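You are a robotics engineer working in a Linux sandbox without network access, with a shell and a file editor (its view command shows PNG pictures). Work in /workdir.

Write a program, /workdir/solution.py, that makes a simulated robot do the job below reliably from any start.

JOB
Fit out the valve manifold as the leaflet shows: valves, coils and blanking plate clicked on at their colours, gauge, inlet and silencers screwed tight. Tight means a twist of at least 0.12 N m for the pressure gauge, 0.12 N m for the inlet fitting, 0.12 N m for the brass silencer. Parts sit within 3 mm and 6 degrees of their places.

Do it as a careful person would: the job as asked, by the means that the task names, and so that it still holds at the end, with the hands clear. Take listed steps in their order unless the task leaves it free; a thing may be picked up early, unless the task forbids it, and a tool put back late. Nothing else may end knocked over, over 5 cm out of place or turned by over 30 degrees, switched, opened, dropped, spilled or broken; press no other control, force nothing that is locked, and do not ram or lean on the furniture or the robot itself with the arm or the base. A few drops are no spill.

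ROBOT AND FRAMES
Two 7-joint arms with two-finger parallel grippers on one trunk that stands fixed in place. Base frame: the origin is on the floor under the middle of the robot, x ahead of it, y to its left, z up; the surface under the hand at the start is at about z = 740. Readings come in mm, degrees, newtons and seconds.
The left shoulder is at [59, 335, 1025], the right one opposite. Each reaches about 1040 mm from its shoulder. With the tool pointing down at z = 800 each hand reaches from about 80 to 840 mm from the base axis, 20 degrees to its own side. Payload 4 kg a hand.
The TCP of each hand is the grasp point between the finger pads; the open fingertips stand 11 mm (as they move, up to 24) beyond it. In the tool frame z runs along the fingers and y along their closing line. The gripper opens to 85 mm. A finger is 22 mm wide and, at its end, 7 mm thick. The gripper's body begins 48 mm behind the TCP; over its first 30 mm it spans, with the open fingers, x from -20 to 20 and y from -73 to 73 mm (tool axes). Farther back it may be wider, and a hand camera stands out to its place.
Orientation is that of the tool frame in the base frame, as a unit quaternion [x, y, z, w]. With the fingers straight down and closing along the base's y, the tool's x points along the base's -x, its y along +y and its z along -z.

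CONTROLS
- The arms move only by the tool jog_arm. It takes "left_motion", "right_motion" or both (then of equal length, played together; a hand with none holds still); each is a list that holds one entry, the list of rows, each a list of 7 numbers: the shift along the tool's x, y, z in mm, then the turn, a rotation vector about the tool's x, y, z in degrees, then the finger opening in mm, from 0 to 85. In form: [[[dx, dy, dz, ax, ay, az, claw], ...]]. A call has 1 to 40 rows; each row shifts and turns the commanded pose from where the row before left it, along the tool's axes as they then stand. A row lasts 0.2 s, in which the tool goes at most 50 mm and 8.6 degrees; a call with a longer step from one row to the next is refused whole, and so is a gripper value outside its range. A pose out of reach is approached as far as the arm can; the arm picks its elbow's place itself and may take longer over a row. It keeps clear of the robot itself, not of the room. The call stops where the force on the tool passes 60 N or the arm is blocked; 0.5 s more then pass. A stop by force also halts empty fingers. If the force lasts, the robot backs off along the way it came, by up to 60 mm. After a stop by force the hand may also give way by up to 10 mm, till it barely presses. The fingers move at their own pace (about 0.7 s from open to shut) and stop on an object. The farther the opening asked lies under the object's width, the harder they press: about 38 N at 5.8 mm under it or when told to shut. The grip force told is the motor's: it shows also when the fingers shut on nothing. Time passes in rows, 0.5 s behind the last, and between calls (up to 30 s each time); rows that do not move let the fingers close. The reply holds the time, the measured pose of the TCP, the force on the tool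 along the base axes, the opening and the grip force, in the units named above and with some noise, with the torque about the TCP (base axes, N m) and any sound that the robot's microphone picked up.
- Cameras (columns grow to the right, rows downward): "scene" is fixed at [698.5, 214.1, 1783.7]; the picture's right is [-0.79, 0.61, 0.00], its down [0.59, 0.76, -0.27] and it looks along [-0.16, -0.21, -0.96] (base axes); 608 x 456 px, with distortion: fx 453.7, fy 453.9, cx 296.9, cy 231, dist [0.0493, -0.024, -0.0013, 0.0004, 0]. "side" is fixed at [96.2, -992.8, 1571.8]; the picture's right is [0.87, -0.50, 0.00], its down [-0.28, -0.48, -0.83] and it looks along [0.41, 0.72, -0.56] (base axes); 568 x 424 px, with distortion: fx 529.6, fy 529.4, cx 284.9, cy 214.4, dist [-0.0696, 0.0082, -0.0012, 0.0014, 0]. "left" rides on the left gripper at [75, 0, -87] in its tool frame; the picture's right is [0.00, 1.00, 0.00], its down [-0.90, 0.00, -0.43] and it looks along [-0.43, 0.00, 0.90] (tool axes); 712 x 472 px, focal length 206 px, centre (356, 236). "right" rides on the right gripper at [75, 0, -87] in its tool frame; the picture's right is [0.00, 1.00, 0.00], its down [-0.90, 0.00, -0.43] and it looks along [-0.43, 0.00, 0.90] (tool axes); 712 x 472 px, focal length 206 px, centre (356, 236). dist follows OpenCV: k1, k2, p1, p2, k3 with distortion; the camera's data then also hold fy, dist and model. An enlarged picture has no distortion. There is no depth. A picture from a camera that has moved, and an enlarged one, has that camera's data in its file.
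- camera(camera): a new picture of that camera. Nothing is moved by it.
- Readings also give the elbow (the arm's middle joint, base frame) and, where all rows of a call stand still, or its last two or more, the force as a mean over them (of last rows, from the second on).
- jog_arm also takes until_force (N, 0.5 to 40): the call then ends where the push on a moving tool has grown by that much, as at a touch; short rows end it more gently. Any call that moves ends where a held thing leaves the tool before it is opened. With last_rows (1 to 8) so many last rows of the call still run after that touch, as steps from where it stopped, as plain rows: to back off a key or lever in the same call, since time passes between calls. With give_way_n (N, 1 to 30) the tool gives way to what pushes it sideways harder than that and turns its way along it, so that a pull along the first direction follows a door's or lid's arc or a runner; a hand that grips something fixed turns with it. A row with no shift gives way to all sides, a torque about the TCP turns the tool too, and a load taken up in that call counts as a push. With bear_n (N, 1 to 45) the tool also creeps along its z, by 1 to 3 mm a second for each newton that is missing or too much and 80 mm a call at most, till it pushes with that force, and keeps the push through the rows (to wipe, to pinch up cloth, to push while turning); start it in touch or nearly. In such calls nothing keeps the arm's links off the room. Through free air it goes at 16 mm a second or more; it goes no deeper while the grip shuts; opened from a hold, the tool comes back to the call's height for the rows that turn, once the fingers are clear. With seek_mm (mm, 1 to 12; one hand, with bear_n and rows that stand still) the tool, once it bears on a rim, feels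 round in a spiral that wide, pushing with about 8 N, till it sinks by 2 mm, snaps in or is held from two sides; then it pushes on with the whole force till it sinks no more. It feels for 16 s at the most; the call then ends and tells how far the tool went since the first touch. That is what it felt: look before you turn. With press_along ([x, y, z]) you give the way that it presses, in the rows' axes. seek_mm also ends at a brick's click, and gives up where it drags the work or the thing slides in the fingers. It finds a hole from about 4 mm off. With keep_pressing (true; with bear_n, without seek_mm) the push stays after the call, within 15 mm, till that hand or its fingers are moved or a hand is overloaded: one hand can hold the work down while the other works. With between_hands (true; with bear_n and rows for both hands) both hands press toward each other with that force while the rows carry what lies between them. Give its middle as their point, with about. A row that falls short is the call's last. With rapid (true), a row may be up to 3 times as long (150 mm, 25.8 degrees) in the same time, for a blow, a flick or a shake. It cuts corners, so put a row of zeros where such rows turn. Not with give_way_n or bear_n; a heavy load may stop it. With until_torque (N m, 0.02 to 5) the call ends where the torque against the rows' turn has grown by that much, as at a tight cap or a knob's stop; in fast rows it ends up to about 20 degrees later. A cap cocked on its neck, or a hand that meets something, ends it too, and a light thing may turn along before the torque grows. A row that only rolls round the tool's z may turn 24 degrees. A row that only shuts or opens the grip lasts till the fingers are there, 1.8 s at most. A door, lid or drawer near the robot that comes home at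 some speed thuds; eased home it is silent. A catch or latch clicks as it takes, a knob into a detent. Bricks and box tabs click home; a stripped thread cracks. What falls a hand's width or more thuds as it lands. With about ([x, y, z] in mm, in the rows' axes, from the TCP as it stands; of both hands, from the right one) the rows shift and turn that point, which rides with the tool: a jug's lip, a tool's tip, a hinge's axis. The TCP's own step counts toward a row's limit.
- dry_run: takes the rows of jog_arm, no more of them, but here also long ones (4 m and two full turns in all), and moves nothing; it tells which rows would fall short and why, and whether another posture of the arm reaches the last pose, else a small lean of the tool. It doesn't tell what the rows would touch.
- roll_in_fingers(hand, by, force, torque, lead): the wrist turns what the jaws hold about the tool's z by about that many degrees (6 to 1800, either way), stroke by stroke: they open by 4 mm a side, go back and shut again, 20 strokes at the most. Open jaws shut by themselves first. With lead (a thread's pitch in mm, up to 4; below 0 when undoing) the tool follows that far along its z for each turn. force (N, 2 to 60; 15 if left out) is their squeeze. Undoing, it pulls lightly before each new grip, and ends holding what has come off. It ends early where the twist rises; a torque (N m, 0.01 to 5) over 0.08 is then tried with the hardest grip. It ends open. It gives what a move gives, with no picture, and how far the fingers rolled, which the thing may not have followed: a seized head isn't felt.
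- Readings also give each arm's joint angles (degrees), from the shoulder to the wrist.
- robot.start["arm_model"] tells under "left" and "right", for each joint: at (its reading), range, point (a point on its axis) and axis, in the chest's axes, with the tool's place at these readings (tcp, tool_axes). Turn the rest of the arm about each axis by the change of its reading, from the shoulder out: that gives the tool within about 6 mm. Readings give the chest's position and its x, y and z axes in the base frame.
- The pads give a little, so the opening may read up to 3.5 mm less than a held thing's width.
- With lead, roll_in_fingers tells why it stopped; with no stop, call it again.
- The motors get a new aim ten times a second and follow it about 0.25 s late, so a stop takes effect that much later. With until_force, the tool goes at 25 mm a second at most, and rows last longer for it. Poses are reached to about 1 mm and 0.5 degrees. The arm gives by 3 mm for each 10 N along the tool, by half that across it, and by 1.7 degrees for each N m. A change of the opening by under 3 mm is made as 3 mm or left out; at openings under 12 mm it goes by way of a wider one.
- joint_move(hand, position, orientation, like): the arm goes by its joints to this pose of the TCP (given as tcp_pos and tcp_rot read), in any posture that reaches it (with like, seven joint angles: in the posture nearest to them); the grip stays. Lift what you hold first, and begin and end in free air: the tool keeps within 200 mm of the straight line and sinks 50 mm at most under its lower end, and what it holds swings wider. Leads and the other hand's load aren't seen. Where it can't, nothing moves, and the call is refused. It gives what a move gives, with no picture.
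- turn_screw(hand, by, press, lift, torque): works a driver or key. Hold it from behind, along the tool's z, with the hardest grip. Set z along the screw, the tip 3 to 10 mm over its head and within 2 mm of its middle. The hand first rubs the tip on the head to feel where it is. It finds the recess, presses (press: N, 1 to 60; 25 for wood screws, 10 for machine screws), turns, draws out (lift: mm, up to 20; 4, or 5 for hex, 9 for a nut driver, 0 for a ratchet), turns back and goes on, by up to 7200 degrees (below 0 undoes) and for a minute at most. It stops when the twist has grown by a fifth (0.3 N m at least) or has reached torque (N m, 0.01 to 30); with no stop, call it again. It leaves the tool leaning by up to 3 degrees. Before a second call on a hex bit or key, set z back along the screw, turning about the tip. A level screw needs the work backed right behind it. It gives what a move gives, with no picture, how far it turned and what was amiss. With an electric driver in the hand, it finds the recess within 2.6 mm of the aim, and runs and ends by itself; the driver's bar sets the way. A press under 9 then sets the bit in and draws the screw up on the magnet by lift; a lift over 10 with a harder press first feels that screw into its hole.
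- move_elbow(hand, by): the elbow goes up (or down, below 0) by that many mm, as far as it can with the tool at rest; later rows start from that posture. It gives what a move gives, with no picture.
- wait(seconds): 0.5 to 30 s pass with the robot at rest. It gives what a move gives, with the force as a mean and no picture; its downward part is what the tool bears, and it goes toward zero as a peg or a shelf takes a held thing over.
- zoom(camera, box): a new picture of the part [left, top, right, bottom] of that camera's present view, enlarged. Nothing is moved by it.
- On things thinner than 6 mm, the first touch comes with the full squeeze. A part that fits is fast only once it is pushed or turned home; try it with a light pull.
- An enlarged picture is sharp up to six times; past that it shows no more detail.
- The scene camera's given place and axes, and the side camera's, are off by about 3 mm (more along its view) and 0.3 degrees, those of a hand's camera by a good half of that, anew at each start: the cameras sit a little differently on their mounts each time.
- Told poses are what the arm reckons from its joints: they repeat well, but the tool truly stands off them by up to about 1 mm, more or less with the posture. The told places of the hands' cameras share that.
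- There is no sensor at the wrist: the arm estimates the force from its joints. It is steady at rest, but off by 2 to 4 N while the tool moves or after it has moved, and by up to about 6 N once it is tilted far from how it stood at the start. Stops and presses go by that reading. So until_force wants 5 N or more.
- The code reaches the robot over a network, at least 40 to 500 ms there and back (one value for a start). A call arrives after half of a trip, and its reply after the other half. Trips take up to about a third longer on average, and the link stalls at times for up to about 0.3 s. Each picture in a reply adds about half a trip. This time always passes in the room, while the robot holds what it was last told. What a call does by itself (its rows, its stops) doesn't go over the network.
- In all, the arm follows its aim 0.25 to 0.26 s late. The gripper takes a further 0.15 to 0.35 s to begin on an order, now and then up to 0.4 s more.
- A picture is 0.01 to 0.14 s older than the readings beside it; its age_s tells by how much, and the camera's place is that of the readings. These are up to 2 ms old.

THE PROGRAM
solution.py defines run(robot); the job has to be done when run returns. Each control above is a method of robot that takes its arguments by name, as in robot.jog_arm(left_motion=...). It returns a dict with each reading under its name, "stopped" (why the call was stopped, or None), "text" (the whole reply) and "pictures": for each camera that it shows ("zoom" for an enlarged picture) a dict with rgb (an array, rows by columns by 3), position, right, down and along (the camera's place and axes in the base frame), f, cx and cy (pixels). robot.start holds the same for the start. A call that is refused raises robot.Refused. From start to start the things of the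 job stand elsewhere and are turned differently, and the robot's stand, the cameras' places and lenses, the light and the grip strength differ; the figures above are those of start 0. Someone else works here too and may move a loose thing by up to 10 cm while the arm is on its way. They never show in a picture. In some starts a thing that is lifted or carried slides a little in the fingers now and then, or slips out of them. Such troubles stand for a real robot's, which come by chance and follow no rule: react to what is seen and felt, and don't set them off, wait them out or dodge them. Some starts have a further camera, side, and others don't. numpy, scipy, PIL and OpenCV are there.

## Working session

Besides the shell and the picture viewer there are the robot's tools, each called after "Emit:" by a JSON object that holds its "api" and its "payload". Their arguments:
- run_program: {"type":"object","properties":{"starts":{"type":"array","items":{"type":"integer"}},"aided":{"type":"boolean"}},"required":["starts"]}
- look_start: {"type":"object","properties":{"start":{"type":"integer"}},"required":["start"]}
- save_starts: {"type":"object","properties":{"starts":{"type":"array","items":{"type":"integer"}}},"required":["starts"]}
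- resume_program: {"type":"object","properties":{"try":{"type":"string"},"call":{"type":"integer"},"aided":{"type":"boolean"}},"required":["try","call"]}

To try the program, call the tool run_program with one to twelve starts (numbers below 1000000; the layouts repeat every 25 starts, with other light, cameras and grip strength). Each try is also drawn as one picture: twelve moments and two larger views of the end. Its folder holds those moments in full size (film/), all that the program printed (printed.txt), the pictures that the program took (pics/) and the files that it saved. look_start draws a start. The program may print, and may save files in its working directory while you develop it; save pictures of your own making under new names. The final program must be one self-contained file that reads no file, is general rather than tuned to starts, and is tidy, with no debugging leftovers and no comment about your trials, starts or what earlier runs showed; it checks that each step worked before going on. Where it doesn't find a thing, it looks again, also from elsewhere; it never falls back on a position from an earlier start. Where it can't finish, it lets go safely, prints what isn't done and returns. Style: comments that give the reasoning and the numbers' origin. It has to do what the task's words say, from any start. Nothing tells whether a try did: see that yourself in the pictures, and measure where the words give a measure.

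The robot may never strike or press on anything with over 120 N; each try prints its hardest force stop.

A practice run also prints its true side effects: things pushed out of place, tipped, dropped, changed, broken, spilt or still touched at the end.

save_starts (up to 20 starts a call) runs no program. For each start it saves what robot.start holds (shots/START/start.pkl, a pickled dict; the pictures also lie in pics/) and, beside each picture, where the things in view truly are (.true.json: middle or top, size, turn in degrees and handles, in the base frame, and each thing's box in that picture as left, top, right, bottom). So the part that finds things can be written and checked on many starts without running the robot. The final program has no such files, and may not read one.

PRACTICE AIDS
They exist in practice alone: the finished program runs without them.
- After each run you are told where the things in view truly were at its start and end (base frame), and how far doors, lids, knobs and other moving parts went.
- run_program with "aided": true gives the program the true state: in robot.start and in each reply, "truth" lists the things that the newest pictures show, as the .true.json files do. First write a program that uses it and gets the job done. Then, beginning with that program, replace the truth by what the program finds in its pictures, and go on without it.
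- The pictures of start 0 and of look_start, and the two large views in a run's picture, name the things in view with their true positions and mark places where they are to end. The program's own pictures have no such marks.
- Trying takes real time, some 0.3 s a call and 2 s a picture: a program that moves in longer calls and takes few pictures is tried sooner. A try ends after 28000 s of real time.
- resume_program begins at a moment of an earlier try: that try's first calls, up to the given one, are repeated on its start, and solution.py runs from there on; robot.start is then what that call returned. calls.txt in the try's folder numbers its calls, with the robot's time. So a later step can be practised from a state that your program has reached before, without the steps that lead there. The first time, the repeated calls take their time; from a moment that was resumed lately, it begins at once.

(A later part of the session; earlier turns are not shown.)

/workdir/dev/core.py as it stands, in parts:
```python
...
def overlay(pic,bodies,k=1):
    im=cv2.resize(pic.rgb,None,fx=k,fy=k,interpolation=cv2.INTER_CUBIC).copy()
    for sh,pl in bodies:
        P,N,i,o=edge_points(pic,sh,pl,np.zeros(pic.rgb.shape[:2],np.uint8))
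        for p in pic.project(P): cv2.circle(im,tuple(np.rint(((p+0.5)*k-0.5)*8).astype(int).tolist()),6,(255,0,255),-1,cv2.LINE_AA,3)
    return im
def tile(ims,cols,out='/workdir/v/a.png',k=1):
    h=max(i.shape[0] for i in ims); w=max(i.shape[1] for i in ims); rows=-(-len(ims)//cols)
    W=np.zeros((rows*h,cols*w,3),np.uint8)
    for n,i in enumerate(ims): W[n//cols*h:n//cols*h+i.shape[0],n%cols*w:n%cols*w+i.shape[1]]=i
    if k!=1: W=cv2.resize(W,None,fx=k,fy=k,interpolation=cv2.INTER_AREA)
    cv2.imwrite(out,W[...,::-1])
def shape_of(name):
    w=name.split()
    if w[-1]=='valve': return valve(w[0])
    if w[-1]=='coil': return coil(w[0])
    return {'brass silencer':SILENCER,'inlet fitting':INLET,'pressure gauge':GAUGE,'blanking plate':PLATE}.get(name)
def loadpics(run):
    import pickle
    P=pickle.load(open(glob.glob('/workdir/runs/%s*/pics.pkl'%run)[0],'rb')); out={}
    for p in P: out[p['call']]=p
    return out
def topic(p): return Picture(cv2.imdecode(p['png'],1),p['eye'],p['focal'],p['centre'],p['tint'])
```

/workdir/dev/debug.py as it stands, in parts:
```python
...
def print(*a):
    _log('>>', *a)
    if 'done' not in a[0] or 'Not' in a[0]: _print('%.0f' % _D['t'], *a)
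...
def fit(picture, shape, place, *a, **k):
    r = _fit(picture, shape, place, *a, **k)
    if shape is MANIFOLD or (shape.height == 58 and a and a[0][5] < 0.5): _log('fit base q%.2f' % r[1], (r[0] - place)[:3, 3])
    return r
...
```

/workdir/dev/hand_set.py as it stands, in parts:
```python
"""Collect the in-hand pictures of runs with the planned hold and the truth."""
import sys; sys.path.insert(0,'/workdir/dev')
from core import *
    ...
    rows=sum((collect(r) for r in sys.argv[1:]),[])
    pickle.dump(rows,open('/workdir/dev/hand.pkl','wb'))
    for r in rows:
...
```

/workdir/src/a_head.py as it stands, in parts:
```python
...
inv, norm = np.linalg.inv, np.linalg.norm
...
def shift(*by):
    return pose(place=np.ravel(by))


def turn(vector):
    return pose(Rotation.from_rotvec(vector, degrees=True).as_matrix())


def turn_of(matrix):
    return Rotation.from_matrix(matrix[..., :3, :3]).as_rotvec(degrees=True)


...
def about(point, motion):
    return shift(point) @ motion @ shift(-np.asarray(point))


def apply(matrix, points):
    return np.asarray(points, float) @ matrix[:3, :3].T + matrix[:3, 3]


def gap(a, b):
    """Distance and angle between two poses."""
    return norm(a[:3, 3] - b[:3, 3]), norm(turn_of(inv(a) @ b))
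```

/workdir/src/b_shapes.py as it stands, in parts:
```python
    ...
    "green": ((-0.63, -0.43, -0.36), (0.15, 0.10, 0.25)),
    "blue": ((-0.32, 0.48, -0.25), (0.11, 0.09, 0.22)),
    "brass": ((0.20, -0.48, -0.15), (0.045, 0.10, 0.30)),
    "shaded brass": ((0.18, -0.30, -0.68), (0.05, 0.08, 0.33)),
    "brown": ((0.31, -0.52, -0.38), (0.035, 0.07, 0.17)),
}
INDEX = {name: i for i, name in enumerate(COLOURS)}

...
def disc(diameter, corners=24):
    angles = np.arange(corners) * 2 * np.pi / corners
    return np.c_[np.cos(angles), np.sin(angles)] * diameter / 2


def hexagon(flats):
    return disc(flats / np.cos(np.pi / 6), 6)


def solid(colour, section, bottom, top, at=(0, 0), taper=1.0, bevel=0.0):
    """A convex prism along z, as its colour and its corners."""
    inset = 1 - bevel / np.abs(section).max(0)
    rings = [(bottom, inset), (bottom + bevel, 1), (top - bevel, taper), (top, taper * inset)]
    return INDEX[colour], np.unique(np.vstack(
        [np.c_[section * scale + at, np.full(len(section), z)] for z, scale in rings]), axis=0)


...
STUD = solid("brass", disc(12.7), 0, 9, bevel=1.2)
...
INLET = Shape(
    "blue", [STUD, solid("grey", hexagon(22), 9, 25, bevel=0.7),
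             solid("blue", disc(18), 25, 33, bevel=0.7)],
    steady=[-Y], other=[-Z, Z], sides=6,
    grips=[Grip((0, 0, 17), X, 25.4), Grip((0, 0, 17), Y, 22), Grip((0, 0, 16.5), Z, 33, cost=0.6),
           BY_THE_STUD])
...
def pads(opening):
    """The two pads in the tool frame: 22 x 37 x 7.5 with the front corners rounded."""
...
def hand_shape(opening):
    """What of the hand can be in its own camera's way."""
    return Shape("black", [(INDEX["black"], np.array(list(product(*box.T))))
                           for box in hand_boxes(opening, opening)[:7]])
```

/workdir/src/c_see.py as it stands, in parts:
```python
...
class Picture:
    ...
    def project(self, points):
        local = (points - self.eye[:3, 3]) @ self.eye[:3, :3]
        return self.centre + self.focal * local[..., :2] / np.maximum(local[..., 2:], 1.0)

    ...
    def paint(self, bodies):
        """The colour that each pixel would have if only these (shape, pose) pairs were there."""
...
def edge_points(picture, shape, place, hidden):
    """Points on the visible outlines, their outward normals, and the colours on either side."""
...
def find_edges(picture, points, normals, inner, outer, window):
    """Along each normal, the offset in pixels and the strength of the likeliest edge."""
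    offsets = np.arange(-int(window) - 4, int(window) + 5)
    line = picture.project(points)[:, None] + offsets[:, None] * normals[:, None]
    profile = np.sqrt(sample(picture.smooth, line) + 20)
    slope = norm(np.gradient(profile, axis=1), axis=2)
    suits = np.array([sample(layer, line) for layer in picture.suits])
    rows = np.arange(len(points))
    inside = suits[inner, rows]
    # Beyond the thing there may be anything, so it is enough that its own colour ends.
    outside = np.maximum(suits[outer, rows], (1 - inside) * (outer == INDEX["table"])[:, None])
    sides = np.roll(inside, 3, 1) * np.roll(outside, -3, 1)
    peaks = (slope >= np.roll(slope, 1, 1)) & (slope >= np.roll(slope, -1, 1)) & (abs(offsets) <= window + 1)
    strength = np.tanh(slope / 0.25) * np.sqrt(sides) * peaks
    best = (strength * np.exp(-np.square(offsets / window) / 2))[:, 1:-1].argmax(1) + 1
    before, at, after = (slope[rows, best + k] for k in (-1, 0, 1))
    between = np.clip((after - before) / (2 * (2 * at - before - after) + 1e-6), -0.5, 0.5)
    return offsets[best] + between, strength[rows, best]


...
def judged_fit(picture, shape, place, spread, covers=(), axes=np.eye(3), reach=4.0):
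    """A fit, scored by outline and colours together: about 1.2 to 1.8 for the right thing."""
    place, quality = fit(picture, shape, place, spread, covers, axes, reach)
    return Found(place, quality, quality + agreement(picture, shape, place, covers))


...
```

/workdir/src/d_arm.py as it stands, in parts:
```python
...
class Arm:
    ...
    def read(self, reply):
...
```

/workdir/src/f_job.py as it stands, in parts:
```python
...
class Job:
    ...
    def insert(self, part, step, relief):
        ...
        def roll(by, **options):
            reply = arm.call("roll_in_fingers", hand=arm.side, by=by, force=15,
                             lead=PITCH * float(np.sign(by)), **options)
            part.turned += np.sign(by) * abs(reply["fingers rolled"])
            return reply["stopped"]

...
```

```bash
cd /workdir && cat > dev/t12.py <<'E'
import sys; sys.path.insert(0,'/workdir/dev')
from core import *
import pickle
rows=pickle.load(open('/workdir/dev/hand.pkl','rb'))
sel=sys.argv[1:] 
ims=[]
for r in rows:
    if sel and not any(s in r['name'] for s in sel): continue
    sh=shape_of('brass silencer' if 'silencer' in r['name'] else r['name']); p=r['pic']; T=p['tool']; pic=topic(p)
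    view=[(hand_shape(p['width']),T)],T[:3,:3]
    exp=T@r['held']
    def rep(f):
        e=apply(f.place,sh.middle)-r['truth']['centre']
        return '%.2f/%.2f e%s t%3.0f'%(f.quality,f.score,str(e.round(0).astype(int)).replace('  ',' '),np.degrees(np.arccos(np.clip(f.place[2,2],-1,1)))-r['truth']['tilt'])
    firm=judged_fit(pic,sh,exp,(1,0.3,1,1,2,1),*view,3)
    slid=max((judged_fit(pic,sh,shift(0,0,-d)@exp,(3,0.5,3,1,2,1),*view,4) for d in (0,4,8)),key=lambda f:f.score)
    piv=max((judged_fit(pic,sh,shift(0,0,-d)@T@about(Z*10,turn(Y*a))@r['held'],(4,0.5,4,2,15,2),*view,5) for d,a in product((0,5),(0,15,-15))),key=lambda f:f.score)
    print(r['run'][-1],r['call'],r['name'][:8],r['kind'][0],'|',rep(firm),'|',rep(slid),'|',rep(piv))
    c=pic.project(apply(slid.place,sh.middle)).astype(int); x0,y0=np.clip(c-110,0,(492,252)); ims.append(overlay(pic,[(sh,slid.place)])[y0:y0+220,x0:x0+220])
tile(ims,7)
E
python dev/t12.py inlet silencer
```

```text
1 67 rear sil f | 0.63/1.31 e[0 0 0] t  1 | 0.64/1.32 e[0 0 0] t  1 | 0.63/1.31 e[0 0 1] t  1
1 148 rear sil s | 0.77/1.58 e[ 1 0 -1] t  0 | 0.78/1.59 e[ 1 0 -1] t -0 | 0.77/1.58 e[ 1 0 -1] t -0
1 174 rear sil f | 0.63/1.29 e[ 0 -1 0] t  0 | 0.60/1.27 e[ 0 -2 -3] t -0 | 0.61/1.27 e[ 0 -1 1] t  1
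1 240 front si f | 0.34/0.97 e[1 0 1] t  1 | 0.47/1.12 e[0 0 0] t  1 | 0.48/1.12 e[ 0 -1 1] t  2
1 306 inlet fi f | 0.55/1.21 e[-1 0 0] t  1 | 0.54/1.21 e[-1 -1 -1] t  0 | 0.51/1.20 e[0 1 0] t  8
0 52 rear sil s | 0.71/1.62 e[-1 0 -1] t  2 | 0.72/1.64 e[-1 0 -1] t  2 | 0.72/1.64 e[-1 0 -1] t  1
0 68 rear sil f | 0.59/1.27 e[ 0 -2 -2] t -1 | 0.62/1.30 e[-1 -2 -2] t -1 | 0.61/1.29 e[-1 -1 0] t  0
0 131 front si f | 0.57/1.26 e[0 0 1] t -0 | 0.67/1.37 e[ 1 -1 1] t -0 | 0.68/1.38 e[ 1 -1 1] t  1
0 168 inlet fi f | 0.38/0.81 e[ 0 0 -2] t  1 | 0.38/0.80 e[ 0 1 -4] t  2 | 0.40/0.92 e[ 1 -4 -3] t 23
0 204 inlet fi f | 0.29/0.85 e[0 0 0] t -1 | 0.39/0.96 e[ 0 -1 0] t -0 | 0.48/1.07 e[1 1 4] t  7
0 266 inlet fi f | 0.47/1.15 e[0 0 0] t  0 | 0.47/1.16 e[ 0 0 -1] t  0 | 0.58/1.29 e[-1 -2 4] t  9
0 322 inlet fi f | 0.30/0.82 e[0 0 0] t  0 | 0.42/0.94 e[ 0 0 -1] t  0 | 0.50/1.04 e[2 1 4] t  8
0 387 inlet fi f | 0.42/1.02 e[ 0 -1 0] t  0 | 0.42/1.02 e[-1 -1 0] t  0 | 0.50/1.14 e[ 1 -3 4] t  8
0 450 inlet fi f | 0.36/0.79 e[ 0 0 -1] t -1 | 0.36/0.79 e[ 0 -1 0] t -1 | 0.36/0.79 e[ 0 -1 0] t -0
2 54 rear sil s | 0.47/1.17 e[ 0 -1 0] t -2 | 0.49/1.19 e[0 0 0] t -1 | 0.46/1.20 e[-2 3 -5] t  1
2 73 rear sil f | 0.53/1.15 e[0 0 0] t  1 | 0.59/1.24 e[ 0 0 -1] t -0 | 0.61/1.25 e[0 0 0] t  0
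2 113 front si s | 0.51/1.17 e[ 0 2 -2] t -1 | 0.52/1.17 e[ 1 2 -2] t -1 | 0.53/1.19 e[ 0 1 -1] t -0
2 161 front si s | 0.26/0.97 e[0 1 0] t -1 | 0.52/1.25 e[ 0 2 -1] t -1 | 0.52/1.25 e[ 0 2 -1] t -1
2 179 front si f | 0.54/1.15 e[0 0 0] t  0 | 0.62/1.25 e[ 0 1 -2] t  0 | 0.63/1.25 e[0 0 0] t  1
2 212 inlet fi s | 0.54/1.15 e[-1 0 0] t -0 | 0.55/1.17 e[0 0 0] t -1 | 0.55/1.16 e[0 0 0] t -2
2 229 inlet fi f | 0.52/1.18 e[ 0 -1 0] t -0 | 0.52/1.18 e[ 0 -1 -1] t -0 | 0.51/1.20 e[0 1 0] t 10
3 116 rear sil f | 0.40/0.94 e[ 0 -1 -2] t -2 | 0.61/1.17 e[ 0 -1 -1] t -0 | 0.62/1.18 e[ 0 -1 -1] t  0
3 154 front si s | 0.21/0.77 e[-2 0 -1] t  0 | 0.36/0.94 e[-3 0 -2] t  1 | 0.36/0.94 e[-4 0 -3] t  3
3 191 front si f | 0.53/1.14 e[1 0 0] t -1 | 0.56/1.17 e[2 0 0] t -1 | 0.58/1.19 e[2 0 0] t  2
3 224 inlet fi f | 0.51/1.13 e[-1 -1 -3] t  1 | 0.54/1.17 e[-1 -1 -2] t  0 | 0.54/1.21 e[ 0 2 -1] t  9
3 294 inlet fi f | 0.38/0.82 e[ 0 -1 -1] t  1 | 0.44/0.88 e[-1 0 -2] t  1 | 0.44/0.89 e[-1 -1 -1] t  0
8 55 rear sil s | 0.50/1.10 e[-2 1 1] t  2 | 0.52/1.12 e[-1 -1 -1] t  1 | 0.52/1.13 e[ 0 -1 -1] t  0
8 72 rear sil f | 0.60/1.22 e[-1 0 0] t  1 | 0.59/1.22 e[-1 1 -2] t  0 | 0.56/1.19 e[-1 1 -2] t  0
8 103 front si s | 0.43/1.09 e[-3 0 1] t -0 | 0.50/1.17 e[-3 1 1] t -0 | 0.50/1.17 e[-2 1 1] t -1
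8 119 front si f | 0.65/1.34 e[ 0 0 -2] t -0 | 0.65/1.34 e[ 0 0 -1] t  0 | 0.64/1.33 e[ 0 0 -1] t  0
8 153 inlet fi f | 0.56/1.20 e[-1 0 0] t  0 | 0.56/1.20 e[-2 0 -1] t -1 | 0.56/1.21 e[-2 0 -1] t -1
```

View /workdir/v/a.png

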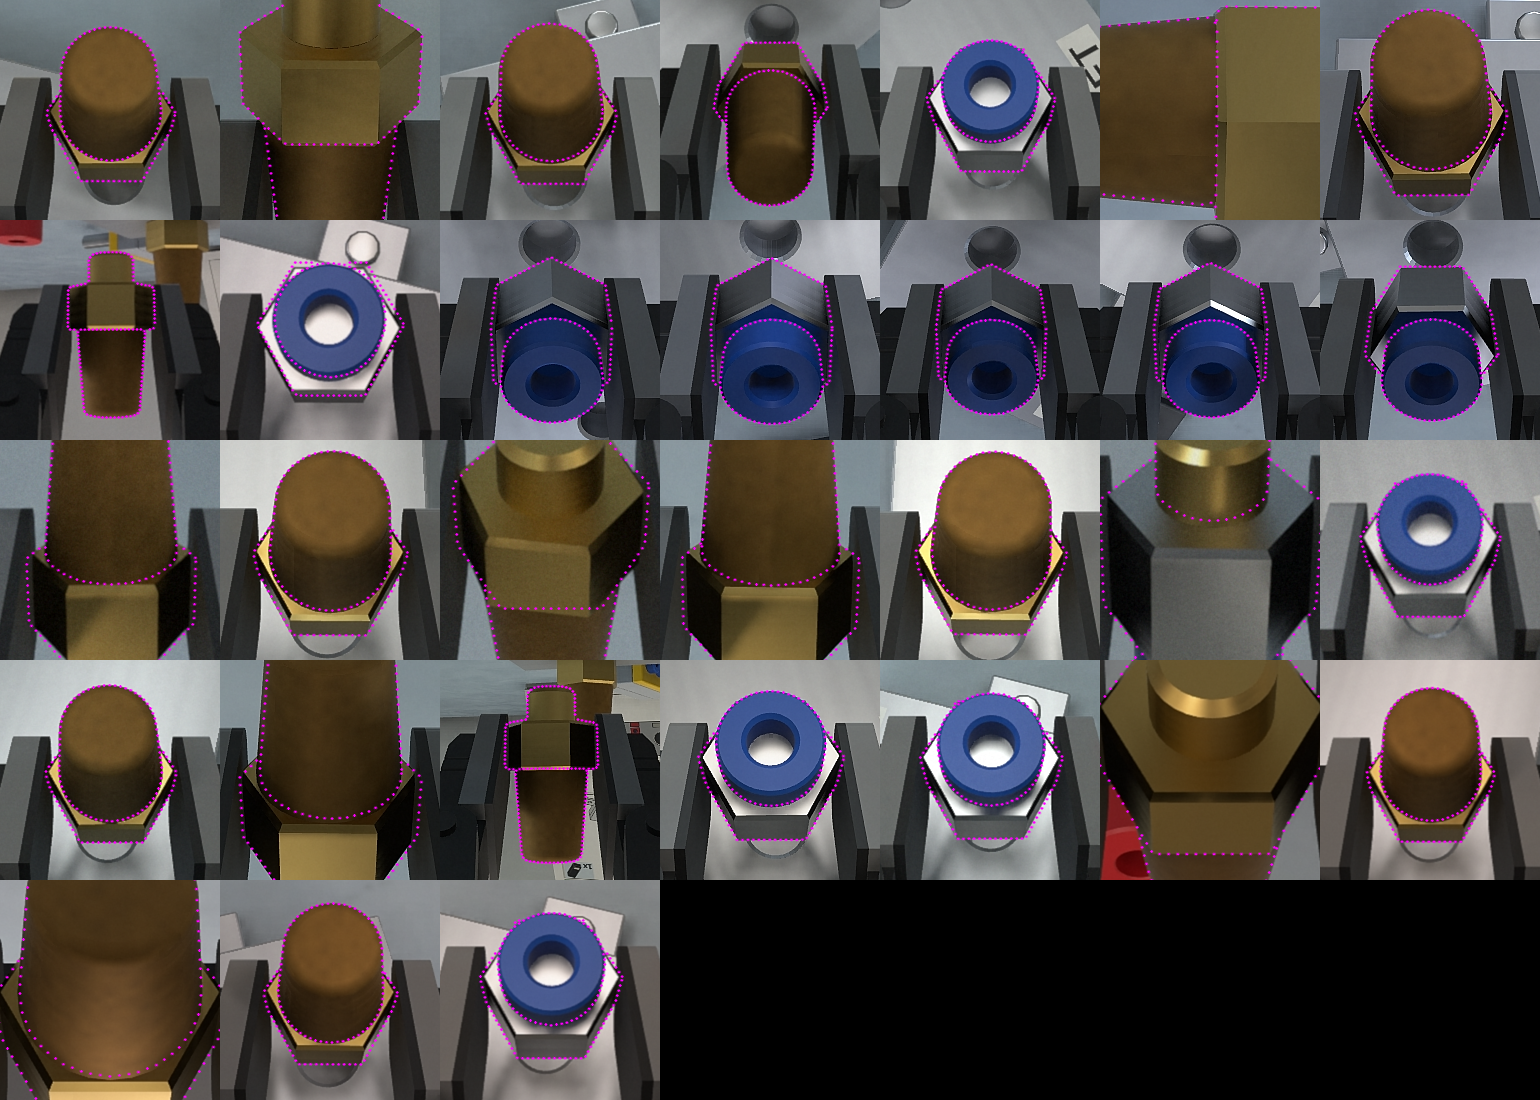

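```bash
cd /workdir && python - <<'E'
import re
p='src/b_shapes.py'; s=open(p).read()
s=s.replace('''    "brown": ((0.31, -0.52, -0.38), (0.035, 0.07, 0.17)),
''','''    "brown": ((0.31, -0.52, -0.38), (0.035, 0.07, 0.17)),
    "mirror": ((0.00, 0.00, 0.00), (9.00, 9.00, 9.00)),       # may show any colour
''')
s=s.replace('''    "blue", [STUD, solid("grey", hexagon(22), 9, 25, bevel=0.7),
             solid("blue", disc(18), 25, 33, bevel=0.7)],''','''    "blue", [STUD, solid("grey", hexagon(22), 9, 25, bevel=0.7), solid("mirror", hexagon(20.6), 25, 25),
             solid("blue", disc(18), 25, 33, bevel=0.7), solid("mirror", disc(9), 33, 33)],''')
open(p,'w').write(s)
E
python dev/t12.py inlet
```

```text
1 306 inlet fi f | 0.66/1.47 e[-1 0 0] t  1 | 0.65/1.46 e[-1 0 0] t  0 | 0.64/1.45 e[-1 0 0] t  0
0 168 inlet fi f | 0.59/1.27 e[ 0 -1 -2] t  2 | 0.57/1.25 e[ 0 0 -3] t  1 | 0.57/1.24 e[ 0 -1 -3] t  2
0 204 inlet fi f | 0.64/1.38 e[ 0 -1 0] t -0 | 0.67/1.43 e[ 0 -1 0] t -0 | 0.68/1.43 e[ 0 -1 0] t  0
0 266 inlet fi f | 0.79/1.65 e[0 0 0] t  1 | 0.81/1.66 e[ 0 0 -1] t  1 | 0.81/1.66 e[0 0 0] t  1
0 322 inlet fi f | 0.61/1.33 e[0 0 0] t  0 | 0.68/1.40 e[0 0 0] t  0 | 0.68/1.41 e[0 0 0] t  1
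0 387 inlet fi f | 0.67/1.46 e[ 0 -1 0] t  1 | 0.68/1.47 e[ 0 -1 0] t  0 | 0.65/1.44 e[-1 0 0] t  1
0 450 inlet fi f | 0.50/1.13 e[ 0 0 -1] t -0 | 0.51/1.14 e[ 0 -1 0] t -1 | 0.50/1.13 e[ 0 -1 0] t -1
2 212 inlet fi s | 0.54/1.15 e[-1 0 0] t -0 | 0.55/1.17 e[0 0 0] t -1 | 0.55/1.16 e[0 0 0] t -2
2 229 inlet fi f | 0.62/1.42 e[ 0 -1 0] t  0 | 0.64/1.44 e[ 0 -1 -1] t -0 | 0.64/1.44 e[ 0 -1 -1] t -0
3 224 inlet fi f | 0.62/1.40 e[-1 -1 -3] t  0 | 0.62/1.40 e[-1 -1 -2] t  0 | 0.67/1.50 e[-2 -5 -7] t  6
3 294 inlet fi f | 0.47/1.13 e[ 0 0 -1] t  2 | 0.55/1.21 e[-1 -1 -1] t  0 | 0.54/1.20 e[-1 -1 -1] t  0
8 153 inlet fi f | 0.66/1.44 e[-1 0 1] t -1 | 0.62/1.43 e[-2 3 -6] t  2 | 0.64/1.46 e[-2 4 -5] t  7
```

View /workdir/v/a.png

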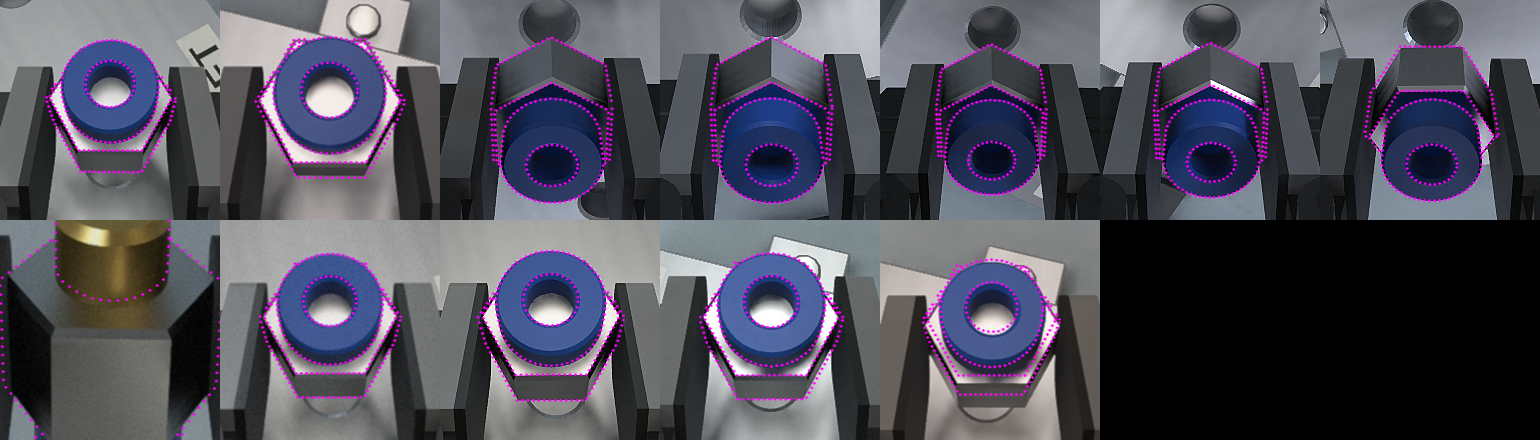

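```bash
cd /workdir && python - <<'E'
p='src/b_shapes.py'; s=open(p).read()
s=s.replace(''', solid("mirror", disc(9), 33, 33)],''','],')
open(p,'w').write(s)
E
cat > dev/t13.py <<'E'
import sys; sys.path.insert(0,'/workdir/dev')
from core import *
import pickle
rows=pickle.load(open('/workdir/dev/hand.pkl','rb'))
rng=np.random.default_rng(0)
def infit(pic,sh,T,held,width):
    view=[(hand_shape(width),T)],T[:3,:3]; exp=T@held
    tries=[judged_fit(pic,sh,exp,(1,0.3,1,1,2,1),*view,3)]
    tries+=[judged_fit(pic,sh,shift(0,0,-d)@exp,(3,0.5,3,1,2,1),*view,4) for d in (0,4,8)]
    tries+=[judged_fit(pic,sh,shift(0,0,-d)@T@about(Z*10,turn(Y*a))@held,(4,0.5,4,2,15,2),*view,5) for d,a in product((0,5),(0,15,-15))]
    def worth(f):
        return f.score-0.012*norm(apply(f.place,sh.middle)-apply(exp,sh.middle))-0.012*gap(f.place,exp)[1]
    return max(tries,key=worth)
for mode in ('as is','slid','pivot'):
  E=[]
  for r in rows:
    sh=shape_of('brass silencer' if 'silencer' in r['name'] else r['name']); p=r['pic']; T=p['tool']; pic=topic(p); held=r['held']
    if mode=='slid': held=inv(T)@shift(0,0,rng.uniform(3,8))@T@held
    if mode=='pivot': held=about(Z*10,turn(Y*rng.choice([-1,1])*rng.uniform(6,14)))@held
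    f=infit(pic,sh,T,held,p['width'])
    e=apply(f.place,sh.middle)-r['truth']['centre']; dt=np.degrees(np.arccos(np.clip(f.place[2,2],-1,1)))-r['truth']['tilt']
    E.append((norm(e[:2]),abs(e[2]),abs(dt),f.quality,f.score))
    if norm(e[:2])>2.7 or abs(e[2])>3 or abs(dt)>3.5: print(' ',mode,r['run'][-1],r['call'],r['name'],r['kind'],e.round(1),'dt %.0f q %.2f'%(dt,f.quality))
  E=np.array(E); print(mode,'mean',E.mean(0),'max',E.max(0),'min q',np.sort(E[:,3])[:4],np.sort(E[:,4])[:4])
E
python dev/t13.py
```

```text
  as is 3 224 inlet fitting final [-1.6 -3.8 -8.5] dt 1 q 0.59
  as is 8 103 front silencer stage [-2.8  0.7  0.6] dt -0 q 0.50
as is mean [1.15 0.85 0.52 0.64 1.36] max [4.12 8.47 1.64 0.93 1.82] min q [0.36 0.46 0.47 0.48] [0.93 1.07 1.07 1.08]
  slid 0 640 green valve final [-0.7 -0.4 -2.4] dt 4 q 0.44
  slid 2 291 red valve final [-0.3 -0.  -1.2] dt 4 q 0.50
  slid 3 154 front silencer stage [-2.8  0.5 -1.8] dt 1 q 0.36
  slid 3 224 inlet fitting final [-1.6 -3.8 -8.4] dt 1 q 0.61
  slid 3 294 inlet fitting final [-1.1  0.5 -5.8] dt 6 q 0.55
  slid 8 103 front silencer stage [-2.6  0.7  0.6] dt -1 q 0.50
slid mean [1.13 0.88 0.69 0.64 1.35] max [4.12 8.45 6.04 0.93 1.81] min q [0.36 0.44 0.48 0.49] [0.93 1.01 1.07 1.08]
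  pivot 1 306 inlet fitting final [ 0.3  1.5 -1.1] dt 12 q 0.54
  pivot 1 555 green valve stage [-0.1  2.7 -1.4] dt 10 q 0.55
  pivot 0 168 inlet fitting final [-0.2  0.5 -1.6] dt 5 q 0.56
  pivot 0 621 green valve stage [ 1.8  2.5 -2.4] dt -12 q 0.74
  pivot 0 793 green coil final [-1.9 -2.2 -2.4] dt 8 q 0.50
  pivot 2 113 front silencer stage [-1.2 -1.1 -0.6] dt 10 q 0.39
  pivot 2 229 inlet fitting final [-0.3 -1.9  1.5] dt 8 q 0.49
  pivot 2 291 red valve final [-0.2 -0.1 -1.3] dt 5 q 0.51
  pivot 2 464 blanking plate final [-0.6  0.4 -0. ] dt 8 q 0.80
  pivot 3 116 rear silencer final [-0.2 -0.3 -3.5] dt 0 q 0.59
  pivot 3 154 front silencer stage [-5.  -0.9 -4.5] dt 6 q 0.34
  pivot 3 224 inlet fitting final [-1.7 -4.3 -5.4] dt 8 q 0.61
  pivot 3 294 inlet fitting final [-1.4  2.7 -0.9] dt 14 q 0.45
  pivot 3 470 yellow valve final [-0.2  2.4 -2. ] dt 8 q 0.48
  pivot 3 598 blanking plate stage [-3.5  2.  -2.7] dt -0 q 0.78
  pivot 8 72 rear silencer final [-1.1  1.7  1.8] dt 8 q 0.49
  pivot 8 153 inlet fitting final [-2.3  3.  -2.8] dt 9 q 0.54
  pivot 8 354 blanking plate final [-1.4  0.6 -0.2] dt 6 q 0.87
pivot mean [1.38 1.04 2.22 0.63 1.34] max [ 5.04  5.44 13.52  0.89  1.82] min q [0.34 0.39 0.45 0.47] [0.93 1.04 1.07 1.08]
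```

```bash
cd /workdir && python - <<'E'
p='src/c_see.py'; s=open(p).read()
old=s[s.index("    # Beyond the thing there may be anything"):s.index("    sides = np.roll(inside, 3, 1)")]
new='''    # Beyond the thing, or in a mirror, there may be anything: it is enough that its own colour ends.
    table, mirror = (outer[:, None] == INDEX[name] for name in ("table", "mirror"))
    outside = np.maximum(suits[outer, rows] * ~mirror, (1 - inside) * (table | mirror))
'''
s=s.replace(old,new); open(p,'w').write(s)
E
python dev/t13.py 2>&1 | grep -v "^  pivot"; python dev/t12.py inlet
```

```text
  as is 3 224 inlet fitting final [-0.9 -0.9 -3.1] dt 1 q 0.55
  as is 8 103 front silencer stage [-2.8  0.7  0.6] dt -0 q 0.50
as is mean [1.12 0.78 0.51 0.64 1.35] max [2.9  3.11 1.64 0.93 1.82] min q [0.36 0.46 0.47 0.48] [0.93 1.07 1.07 1.07]
  slid 0 640 green valve final [-0.7 -0.4 -2.4] dt 4 q 0.44
  slid 2 291 red valve final [-0.3 -0.  -1.2] dt 4 q 0.50
  slid 3 154 front silencer stage [-2.8  0.5 -1.8] dt 1 q 0.36
  slid 3 224 inlet fitting final [-1.6 -3.7 -8.3] dt 1 q 0.55
  slid 3 294 inlet fitting final [-1.1  0.6 -6. ] dt 6 q 0.53
  slid 8 103 front silencer stage [-2.6  0.7  0.6] dt -1 q 0.50
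slid mean [1.13 0.87 0.69 0.64 1.35] max [4.03 8.26 5.94 0.93 1.81] min q [0.36 0.44 0.48 0.49] [0.93 1.01 1.06 1.07]
pivot mean [1.44 1.07 2.36 0.63 1.34] max [ 5.04  5.59 13.65  0.89  1.82] min q [0.34 0.39 0.44 0.47] [0.93 1.03 1.06 1.07]
1 306 inlet fi f | 0.61/1.35 e[-1 0 0] t  0 | 0.59/1.33 e[-1 0 0] t  1 | 0.59/1.38 e[ 0 0 -4] t 17
0 168 inlet fi f | 0.55/1.15 e[ 0 0 -3] t  1 | 0.54/1.14 e[ 0 0 -3] t  0 | 0.54/1.19 e[ 1 -4 -2] t 21
0 204 inlet fi f | 0.53/1.22 e[0 0 0] t -1 | 0.62/1.32 e[ 0 -1 -1] t -0 | 0.63/1.33 e[ 0 -1 0] t  0
0 266 inlet fi f | 0.74/1.54 e[ 0 0 -1] t  0 | 0.75/1.55 e[ 0 0 -1] t  0 | 0.75/1.56 e[ 0 0 -1] t  0
0 322 inlet fi f | 0.52/1.18 e[0 0 0] t  0 | 0.66/1.32 e[ 0 0 -1] t  0 | 0.66/1.32 e[ 0 0 -1] t  1
0 387 inlet fi f | 0.60/1.32 e[ 0 -1 0] t  0 | 0.60/1.33 e[-1 0 -1] t  1 | 0.58/1.31 e[-1 0 0] t  1
0 450 inlet fi f | 0.49/1.06 e[ 0 0 -1] t -0 | 0.49/1.06 e[ 0 -1 0] t -1 | 0.50/1.07 e[ 0 -1 0] t -1
2 212 inlet fi s | 0.54/1.15 e[-1 0 0] t -0 | 0.55/1.17 e[0 0 0] t -1 | 0.55/1.16 e[0 0 0] t -2
2 229 inlet fi f | 0.59/1.32 e[ 0 -1 0] t -0 | 0.59/1.33 e[ 0 -1 -1] t -0 | 0.59/1.36 e[ 0 0 -4] t 18
3 224 inlet fi f | 0.55/1.26 e[-1 -1 -3] t  1 | 0.54/1.27 e[-2 -4 -8] t  0 | 0.63/1.38 e[ 0 0 -6] t 17
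3 294 inlet fi f | 0.50/1.09 e[ 0 -1 -1] t  1 | 0.50/1.09 e[-1 -1 -1] t  1 | 0.56/1.15 e[-1 1 -8] t  7
8 153 inlet fi f | 0.44/1.15 e[-2 0 1] t  0 | 0.63/1.35 e[-1 0 -1] t -1 | 0.65/1.40 e[-2 2 -8] t  6
```

```bash
cd /workdir && cat > dev/t14.py <<'E'
import sys; sys.path.insert(0,'/workdir/dev')
from core import *
import pickle
rows=pickle.load(open('/workdir/dev/hand.pkl','rb'))
ims=[]
for r in rows:
    if (r['run'][-1],r['call']) not in (('3',224),('8',153),('0',168)): continue
    sh=INLET; p=r['pic']; T=p['tool']; pic=topic(p)
    view=[(hand_shape(p['width']),T)],T[:3,:3]
    f=judged_fit(pic,sh,T@r['held'],(2,0.5,2,1,2,1),*view,3)
    hidden=cv2.dilate(pic.paint(view[0]),np.ones((7,7),np.uint8))
    P,N,i,o=edge_points(pic,sh,f.place,hidden); off,st=find_edges(pic,P,N,i,o,2.5)
    c=pic.project(apply(f.place,sh.middle)).astype(int); x0,y0=c-85; k=3
    im=cv2.resize(pic.rgb[y0:y0+170,x0:x0+170],None,fx=k,fy=k,interpolation=cv2.INTER_CUBIC)
    for q,s in zip(pic.project(P),st):
        cv2.circle(im,tuple(np.rint(((q-(x0,y0)+.5)*k-.5)).astype(int).tolist()),2,(int(255*(1-s)),int(255*s),0),-1)
    ims.append(im); print(f.quality,f.score,[(n,pic.suits[INDEX[n]][pic.paint([(sh,f.place)])==INDEX[n]].mean().round(2)) for n in ('grey','blue')])
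tile(ims,3)
E
python dev/t14.py
```

```text
0.557764808443613 1.1534221511397558 [('grey', np.float32(0.61)), ('blue', np.float32(0.37))]
0.5205538926201324 1.2358352451656662 [('grey', np.float32(0.61)), ('blue', np.float32(0.61))]
0.6099683924166285 1.3309747076331382 [('grey', np.float32(0.71)), ('blue', np.float32(0.57))]
```

View /workdir/v/a.png

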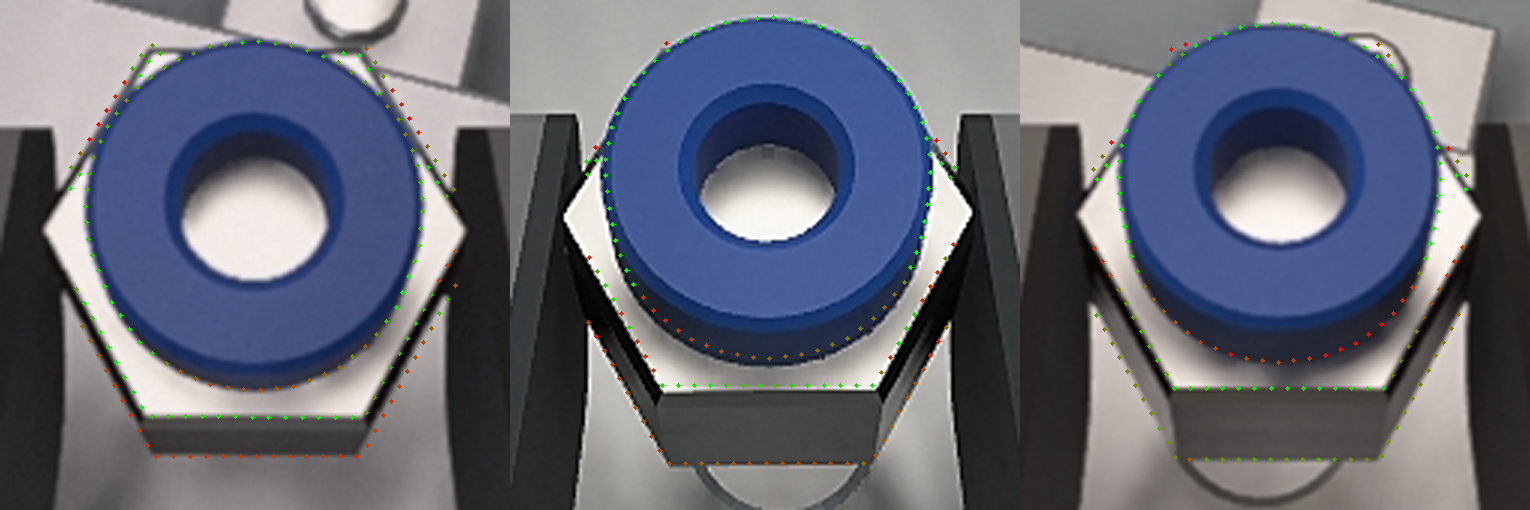

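```bash
cd /workdir && cat > dev/t15.py <<'E'
import sys; sys.path.insert(0,'/workdir/dev')
from core import *
import pickle
rows=pickle.load(open('/workdir/dev/hand.pkl','rb'))
for r in rows:
    if 'inlet' not in r['name']: continue
    sh=INLET; p=r['pic']; T=p['tool']; pic=topic(p)
    view=[(hand_shape(p['width']),T)],T[:3,:3]
    f=judged_fit(pic,sh,T@r['held'],(2,0.5,2,1,2,1),*view,3)
    d=pic.paint([(sh,f.place)])*(pic.paint(view[0])==0); out=[]
    for n in ('blue','grey'):
        m=cv2.erode(np.uint8(d==INDEX[n]),np.ones((5,5),np.uint8))>0; F=pic.features[m]
        if n=='blue': F=F[F[:,1]>0.1]
        if len(F)<20: continue
        o=np.argsort(F[:,2]); k=len(o)//6
        out+= [n,F[o[:k]].mean(0),F[o[-k:]].mean(0)]
    print(r['run'][-1],r['call'],*out)
E
python dev/t15.py
```

```text
1 306 blue [-0.11  0.33 -0.64] [-0.17  0.4   0.  ] grey [ 0.06 -0.03 -0.93] [ 0.05 -0.03 -0.38]
0 168 blue [-0.17  0.36 -0.5 ] [-0.1   0.33 -0.04] grey [ 0.08 -0.05 -0.67] [ 0.07 -0.06 -0.47]
0 204 blue [-0.19  0.43 -1.01] [-0.14  0.37 -0.39] grey [ 0.03 -0.02 -0.85] [ 0.03 -0.01 -0.35]
0 266 blue [-0.24  0.45 -0.95] [-0.37  0.55 -0.18] grey [ 0.05 -0.02 -0.89] [ 0.05  0.02 -0.02]
0 322 blue [-0.13  0.38 -1.15] [-0.19  0.42 -0.41] grey [ 0.03 -0.02 -0.88] [ 0.04 -0.02 -0.39]
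0 387 blue [-0.16  0.39 -1.13] [-0.35  0.53 -0.26] grey [ 0.04 -0.02 -0.83] [ 0.06 -0.03 -0.17]
0 450 blue [-0.16  0.4  -1.15] [-0.12  0.34 -0.53] grey [ 0.05 -0.02 -1.28] [ 0.06 -0.02 -0.33]
2 212 blue [-0.18  0.37 -0.57] [-0.18  0.38 -0.41] grey [ 0.05 -0.03 -1.71] [ 0.06 -0.07 -0.13]
2 229 blue [-0.1   0.31 -0.66] [-0.17  0.39  0.01] grey [ 0.05 -0.04 -1.1 ] [ 0.04 -0.04 -0.38]
3 224 blue [-0.14  0.37 -0.64] [-0.16  0.4   0.03] grey [ 0.07 -0.03 -1.56] [ 0.05 -0.03 -0.48]
3 294 blue [-0.06  0.3  -0.77] [-0.09  0.34 -0.04] grey [ 0.08 -0.04 -1.03] [ 0.09 -0.05 -0.33]
8 153 blue [-0.1   0.32 -0.72] [-0.17  0.39  0.01] grey [ 0.04 -0.03 -0.84] [ 0.04 -0.02 -0.3 ]
```

```bash
cd /workdir && sed -i 's/"blue": ((-0.32, 0.48, -0.25), (0.11, 0.09, 0.22)),/"blue": ((-0.23, 0.43, -0.40), (0.12, 0.09, 0.40)),/' src/b_shapes.py && python dev/t12.py inlet && python - <<'E'
p='/workdir/src/b_shapes.py'; s=open(p).read()
s=s.replace('''    "mirror": (''','''    "steel": ((0.05, -0.03, -0.45), (0.03, 0.03, 0.50)),
    "mirror": (''').replace('solid("grey", hexagon(22)','solid("steel", hexagon(22)')
open(p,'w').write(s)
E
python dev/t12.py inlet
```

```text
1 306 inlet fi f | 0.67/1.49 e[-1 0 0] t  1 | 0.65/1.47 e[-1 0 0] t  1 | 0.64/1.48 e[0 1 0] t  7
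0 168 inlet fi f | 0.62/1.35 e[ 0 0 -2] t  1 | 0.62/1.36 e[ 0 0 -3] t  0 | 0.61/1.38 e[ 1 -4 -3] t 20
0 204 inlet fi f | 0.58/1.42 e[0 0 0] t -0 | 0.69/1.53 e[ 0 -1 -1] t -0 | 0.69/1.53 e[ 0 -1 -1] t  0
0 266 inlet fi f | 0.73/1.55 e[ 0 0 -1] t  0 | 0.73/1.56 e[ 0 0 -1] t  0 | 0.74/1.56 e[ 0 0 -1] t  0
0 322 inlet fi f | 0.64/1.47 e[0 0 0] t  1 | 0.67/1.51 e[ 0 0 -1] t  0 | 0.67/1.51 e[ 0 0 -1] t  1
0 387 inlet fi f | 0.65/1.48 e[ 0 -1 0] t  0 | 0.65/1.48 e[-1 0 -1] t  1 | 0.62/1.45 e[ 0 -2 2] t  5
0 450 inlet fi f | 0.59/1.35 e[ 0 -1 -1] t -0 | 0.59/1.35 e[ 0 -1 -1] t -1 | 0.59/1.35 e[ 0 -1 0] t -0
2 212 inlet fi s | 0.64/1.30 e[-1 0 0] t -1 | 0.64/1.31 e[ 0 0 -1] t -1 | 0.63/1.30 e[ 0 0 -1] t -2
2 229 inlet fi f | 0.65/1.46 e[ 0 -1 0] t -0 | 0.65/1.46 e[ 0 -1 -1] t -0 | 0.64/1.47 e[0 1 0] t  8
3 224 inlet fi f | 0.60/1.39 e[-1 -1 -3] t  0 | 0.62/1.41 e[-1 0 -1] t  1 | 0.62/1.43 e[ 0 1 -1] t  9
3 294 inlet fi f | 0.57/1.30 e[ 0 -1 -1] t  1 | 0.60/1.32 e[-1 -1 -1] t  0 | 0.59/1.31 e[-1 1 -8] t  6
8 153 inlet fi f | 0.67/1.47 e[-1 0 0] t -0 | 0.67/1.48 e[-2 0 -1] t -1 | 0.63/1.46 e[-2 2 -7] t  6
1 306 inlet fi f | 0.73/1.59 e[-1 0 0] t  1 | 0.73/1.58 e[-1 0 0] t  1 | 0.73/1.59 e[-1 0 0] t  1
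0 168 inlet fi f | 0.66/1.42 e[ 0 0 -3] t  1 | 0.67/1.44 e[ 0 0 -3] t  0 | 0.66/1.43 e[ 0 0 -3] t  0
0 204 inlet fi f | 0.62/1.53 e[0 0 0] t -0 | 0.70/1.62 e[ 0 -1 -1] t -0 | 0.70/1.62 e[ 0 -1 -1] t  0
0 266 inlet fi f | 0.76/1.64 e[ 0 0 -1] t  0 | 0.76/1.64 e[ 0 0 -1] t  0 | 0.77/1.65 e[ 0 0 -1] t  0
0 322 inlet fi f | 0.66/1.57 e[0 0 0] t  1 | 0.67/1.59 e[ 0 0 -1] t  0 | 0.63/1.55 e[1 0 2] t  5
0 387 inlet fi f | 0.65/1.54 e[ 0 -1 0] t  0 | 0.64/1.54 e[-1 0 -1] t  1 | 0.65/1.55 e[ 0 -2 2] t  5
0 450 inlet fi f | 0.63/1.48 e[ 0 0 -1] t -0 | 0.65/1.51 e[ 0 -1 -1] t -1 | 0.64/1.50 e[ 1 -1 2] t  4
2 212 inlet fi s | 0.66/1.40 e[-1 0 0] t -1 | 0.67/1.40 e[ 0 0 -1] t -2 | 0.66/1.39 e[ 0 0 -1] t -2
2 229 inlet fi f | 0.72/1.57 e[ 0 -1 0] t -0 | 0.72/1.57 e[ 0 -1 -1] t  0 | 0.72/1.57 e[ 0 -1 0] t  0
3 224 inlet fi f | 0.69/1.55 e[-1 -1 -3] t  0 | 0.71/1.57 e[-1 -1 -2] t  1 | 0.72/1.58 e[-1 0 -1] t  1
3 294 inlet fi f | 0.65/1.43 e[ 0 -1 -1] t  1 | 0.68/1.46 e[-1 -1 -1] t  0 | 0.67/1.45 e[-1 -1 -1] t  1
8 153 inlet fi f | 0.74/1.60 e[-1 0 0] t -0 | 0.74/1.60 e[-2 0 -1] t -1 | 0.74/1.60 e[-1 0 -1] t -0
```

```bash
cd /workdir && cat > dev/t16.py <<'E'
import sys; sys.path.insert(0,'/workdir/dev')
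from core import *
import re
for run in sys.argv[1:]:
    P=loadpics(run); R={'left':[],'right':[]}
    for l in open(glob.glob('/workdir/runs/%s*/log.txt'%run)[0]):
        if '-> manifold' in l: print(run,re.findall(r'array\(\[[^\]]*\]\)',l)[-2:], l.split('manifold')[1][:24])
        m=re.search(r'-> near .* ERR \[([^\]]*)\]',l)
        if not m: continue
        p=P[int(l[8:12])]; e=np.array(m[1].split(),float); T=p['tool']
        if T[2,3]<900 and T[2,2]<-0.95 and norm(e)<6: R[p['side']].append(np.r_[e@T[:3,:3],e])
    for s,v in R.items():
        v=np.array(v); print('  ',s,len(v),'tool',v[:,:3].mean(0),v[:,:3].std(0),'base',v[:,3:].mean(0),v[:,3:].std(0))
E
python dev/t16.py 014_start1 016_start0 016_start2 016_start3 016_start8; python dev/lg.py 016_start0 0 3000 1 | grep -B3 "not in its seat" | cut -c1-200
```

```text
014_start1 ['array([-1.2,  1.7,  4.6])', 'array([-2.8, -0.6,  0.8])']  [567.5 -20.5 740.6] z[ 
   left 8 tool [ 0.04  0.24 -0.34] [0.5  0.57 0.41] base [ 0.04 -0.46  0.37] [0.33 0.53 0.42]
   right 13 tool [ 0.23 -0.28 -0.09] [0.39 0.38 0.29] base [0.15 0.29 0.08] [0.35 0.45 0.29]
016_start0 ['array([-1.9, -0.1,  2.6])', 'array([-0.5, -0.4,  1.2])']  [617.4 -70.1 739.8] z[ 
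   left 9 tool [-0.17  0.18  0.21] [0.4  0.44 0.65] base [ 0.02 -0.21 -0.19] [0.42 0.51 0.61]
   right 19 tool [-1.57 -0.7   0.87] [0.72 0.5  0.31] base [-1.01 -0.59 -0.87] [1.22 0.92 0.31]
016_start2 ['array([ 1. ,  0.6, -0.1])', 'array([-1.4, -1.1,  3.5])']  [ 617.3 -119.7  740.2] 
   left 6 tool [0.25 0.41 0.57] [0.54 0.35 1.05] base [-0.02 -0.53 -0.55] [0.53 0.27 1.06]
   right 16 tool [ 0.35 -0.54  0.12] [0.43 0.51 0.36] base [ 0.06  0.76 -0.12] [0.4  0.36 0.35]
016_start3 ['array([-0.7, -0.6,  0.7])', 'array([ 0.1, -0.5, -1. ])']  [617.2 -20.1 739.6] z[ 
   left 8 tool [-1.62 -1.13  0.86] [0.41 0.72 0.39] base [-1.39  1.11 -0.84] [1.02 0.59 0.44]
   right 11 tool [-1.41 -0.51  0.66] [0.47 0.4  0.65] base [-0.97 -0.82 -0.72] [0.6  0.79 0.61]
016_start8 ['array([-1.4, -0.5,  2.4])', 'array([ 1.4, -1.2,  0.6])']  [566.7 -19.9 740.4] z[ 
   left 3 tool [-1.34 -0.44  0.17] [0.12 0.18 0.34] base [-0.8   0.23 -0.17] [0.93 0.69 0.34]
   right 14 tool [-0.31 -0.28  0.48] [1.17 1.17 0.45] base [-1.46 -0.24 -0.49] [0.47 0.72 0.43]
1330 #538 -> [617.5 -40. 798. ] z[0 0 100] x[100 0 0] held [-0. 0.1 29.5] z[0 0 -100] x[0 -100 0] ERR [-0.5 2.1 -1. ] truth tilt 0 yaw -90.0 o102
1330 #538 fit base q0.70 [-0.7 1.6 0.6]
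1345 #548 -> near [617.4 -40.1 797.8] [614. -39.8 768.4] z[0 0 100] x[100 1 0] ERR [-3. 0.2 -0.6] truth tilt 0 yaw -90.0 o103
1345 #548 >> red valve: it is not in its seat
--
1407 #577 fit base q0.73 [-1.1 -0.3 -1.3]
1421 #585 . move r 0  [616.6 -92.3 865.8] F [-0.6 0.2 0.1] w 80.7
1427 #589 -> near [617.3 -80.1 797.8] [614. -79.5 768. ] z[0 0 100] x[100 -1 0] ERR [-3. 0.5 -1. ] truth tilt 0 yaw -90.0 o108
1427 #589 >> yellow valve: it is not in its seat
--
1528 #640 -> [616.4 -120.3 797.9] z[0 0 100] x[100 0 0] held [-13.8 -0.3 25.1] z[79 0 -61] x[0 100 0] ERR [-0.6 -0.2 -2.1] truth tilt 0 yaw -90.0 o114
1528 #640 fit base q0.74 [-1.2 -0.3 -1.5]
1544 #651 -> near [617.3 -120.1 797.8] [614.3 -119.2 768. ] z[0 0 100] x[100 0 0] ERR [-2.7 0.8 -1. ] truth tilt 0 yaw -90.0 o115
1544 #651 >> green valve: it is not in its seat
```

```bash
cd /workdir && cat > dev/t17.py <<'E'
import sys; sys.path.insert(0,'/workdir/dev')
from core import *
ims=[]
for run in ('016_start0','016_start3','016_start2'):
    P=loadpics(run); n=0
    for c,p in list(P.items())[:4]:
        pic=topic(p)
        if n<2 and abs(p['focal']-206*712/420)>5:
            n+=1; sh=pads(p['width']); T=p['tool']
            seen,q=fit(pic,sh,T,(3,3,3,0,0,0),(),T[:3,:3],5)
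            s2,q2=fit(pic,sh,T,(3,3,3,.3,.3,.3),(),T[:3,:3],5)
            print(run,p['side'],p['width'],round(p['focal']),'q%.2f'%q,-(inv(T)@seen)[:3,3],-(inv(T)@s2)[:3,3],turn_of(inv(T)@s2))
            if run!='016_start3':
              im=overlay(pic,[(sh,seen)],2); cs=[pic.project(apply(seen,c_).mean(0))*2 for _,c_ in sh.solids]
              ims.append(np.hstack([cv2.getRectSubPix(im,(300,400),tuple(map(float,c_))) for c_ in cs]))
tile(ims,2)
E
python dev/t17.py
```

```text
016_start0 left 85.0 483 q0.50 [-1.87 -0.07  2.61] [-1.87 -0.09  2.61] [ 0.01 -0.02  0.03]
016_start0 right 85.0 483 q0.50 [-0.49 -0.36  1.16] [-0.49 -0.36  1.16] [-0.03 -0.02 -0.02]
016_start3 left 85.2 483 q0.52 [-0.67 -0.63  0.66] [-0.67 -0.62  0.66] [-0.   -0.02 -0.02]
016_start3 right 85.2 483 q0.52 [ 0.09 -0.55 -1.02] [ 0.09 -0.56 -1.02] [-0.06  0.01  0.04]
016_start2 left 85.2 483 q0.50 [ 0.95  0.64 -0.14] [ 0.96  0.66 -0.13] [ 0.05 -0.02 -0.05]
016_start2 right 85.2 483 q0.49 [-1.37 -1.08  3.47] [-1.37 -1.1   3.49] [-0.07 -0.01  0.05]
```

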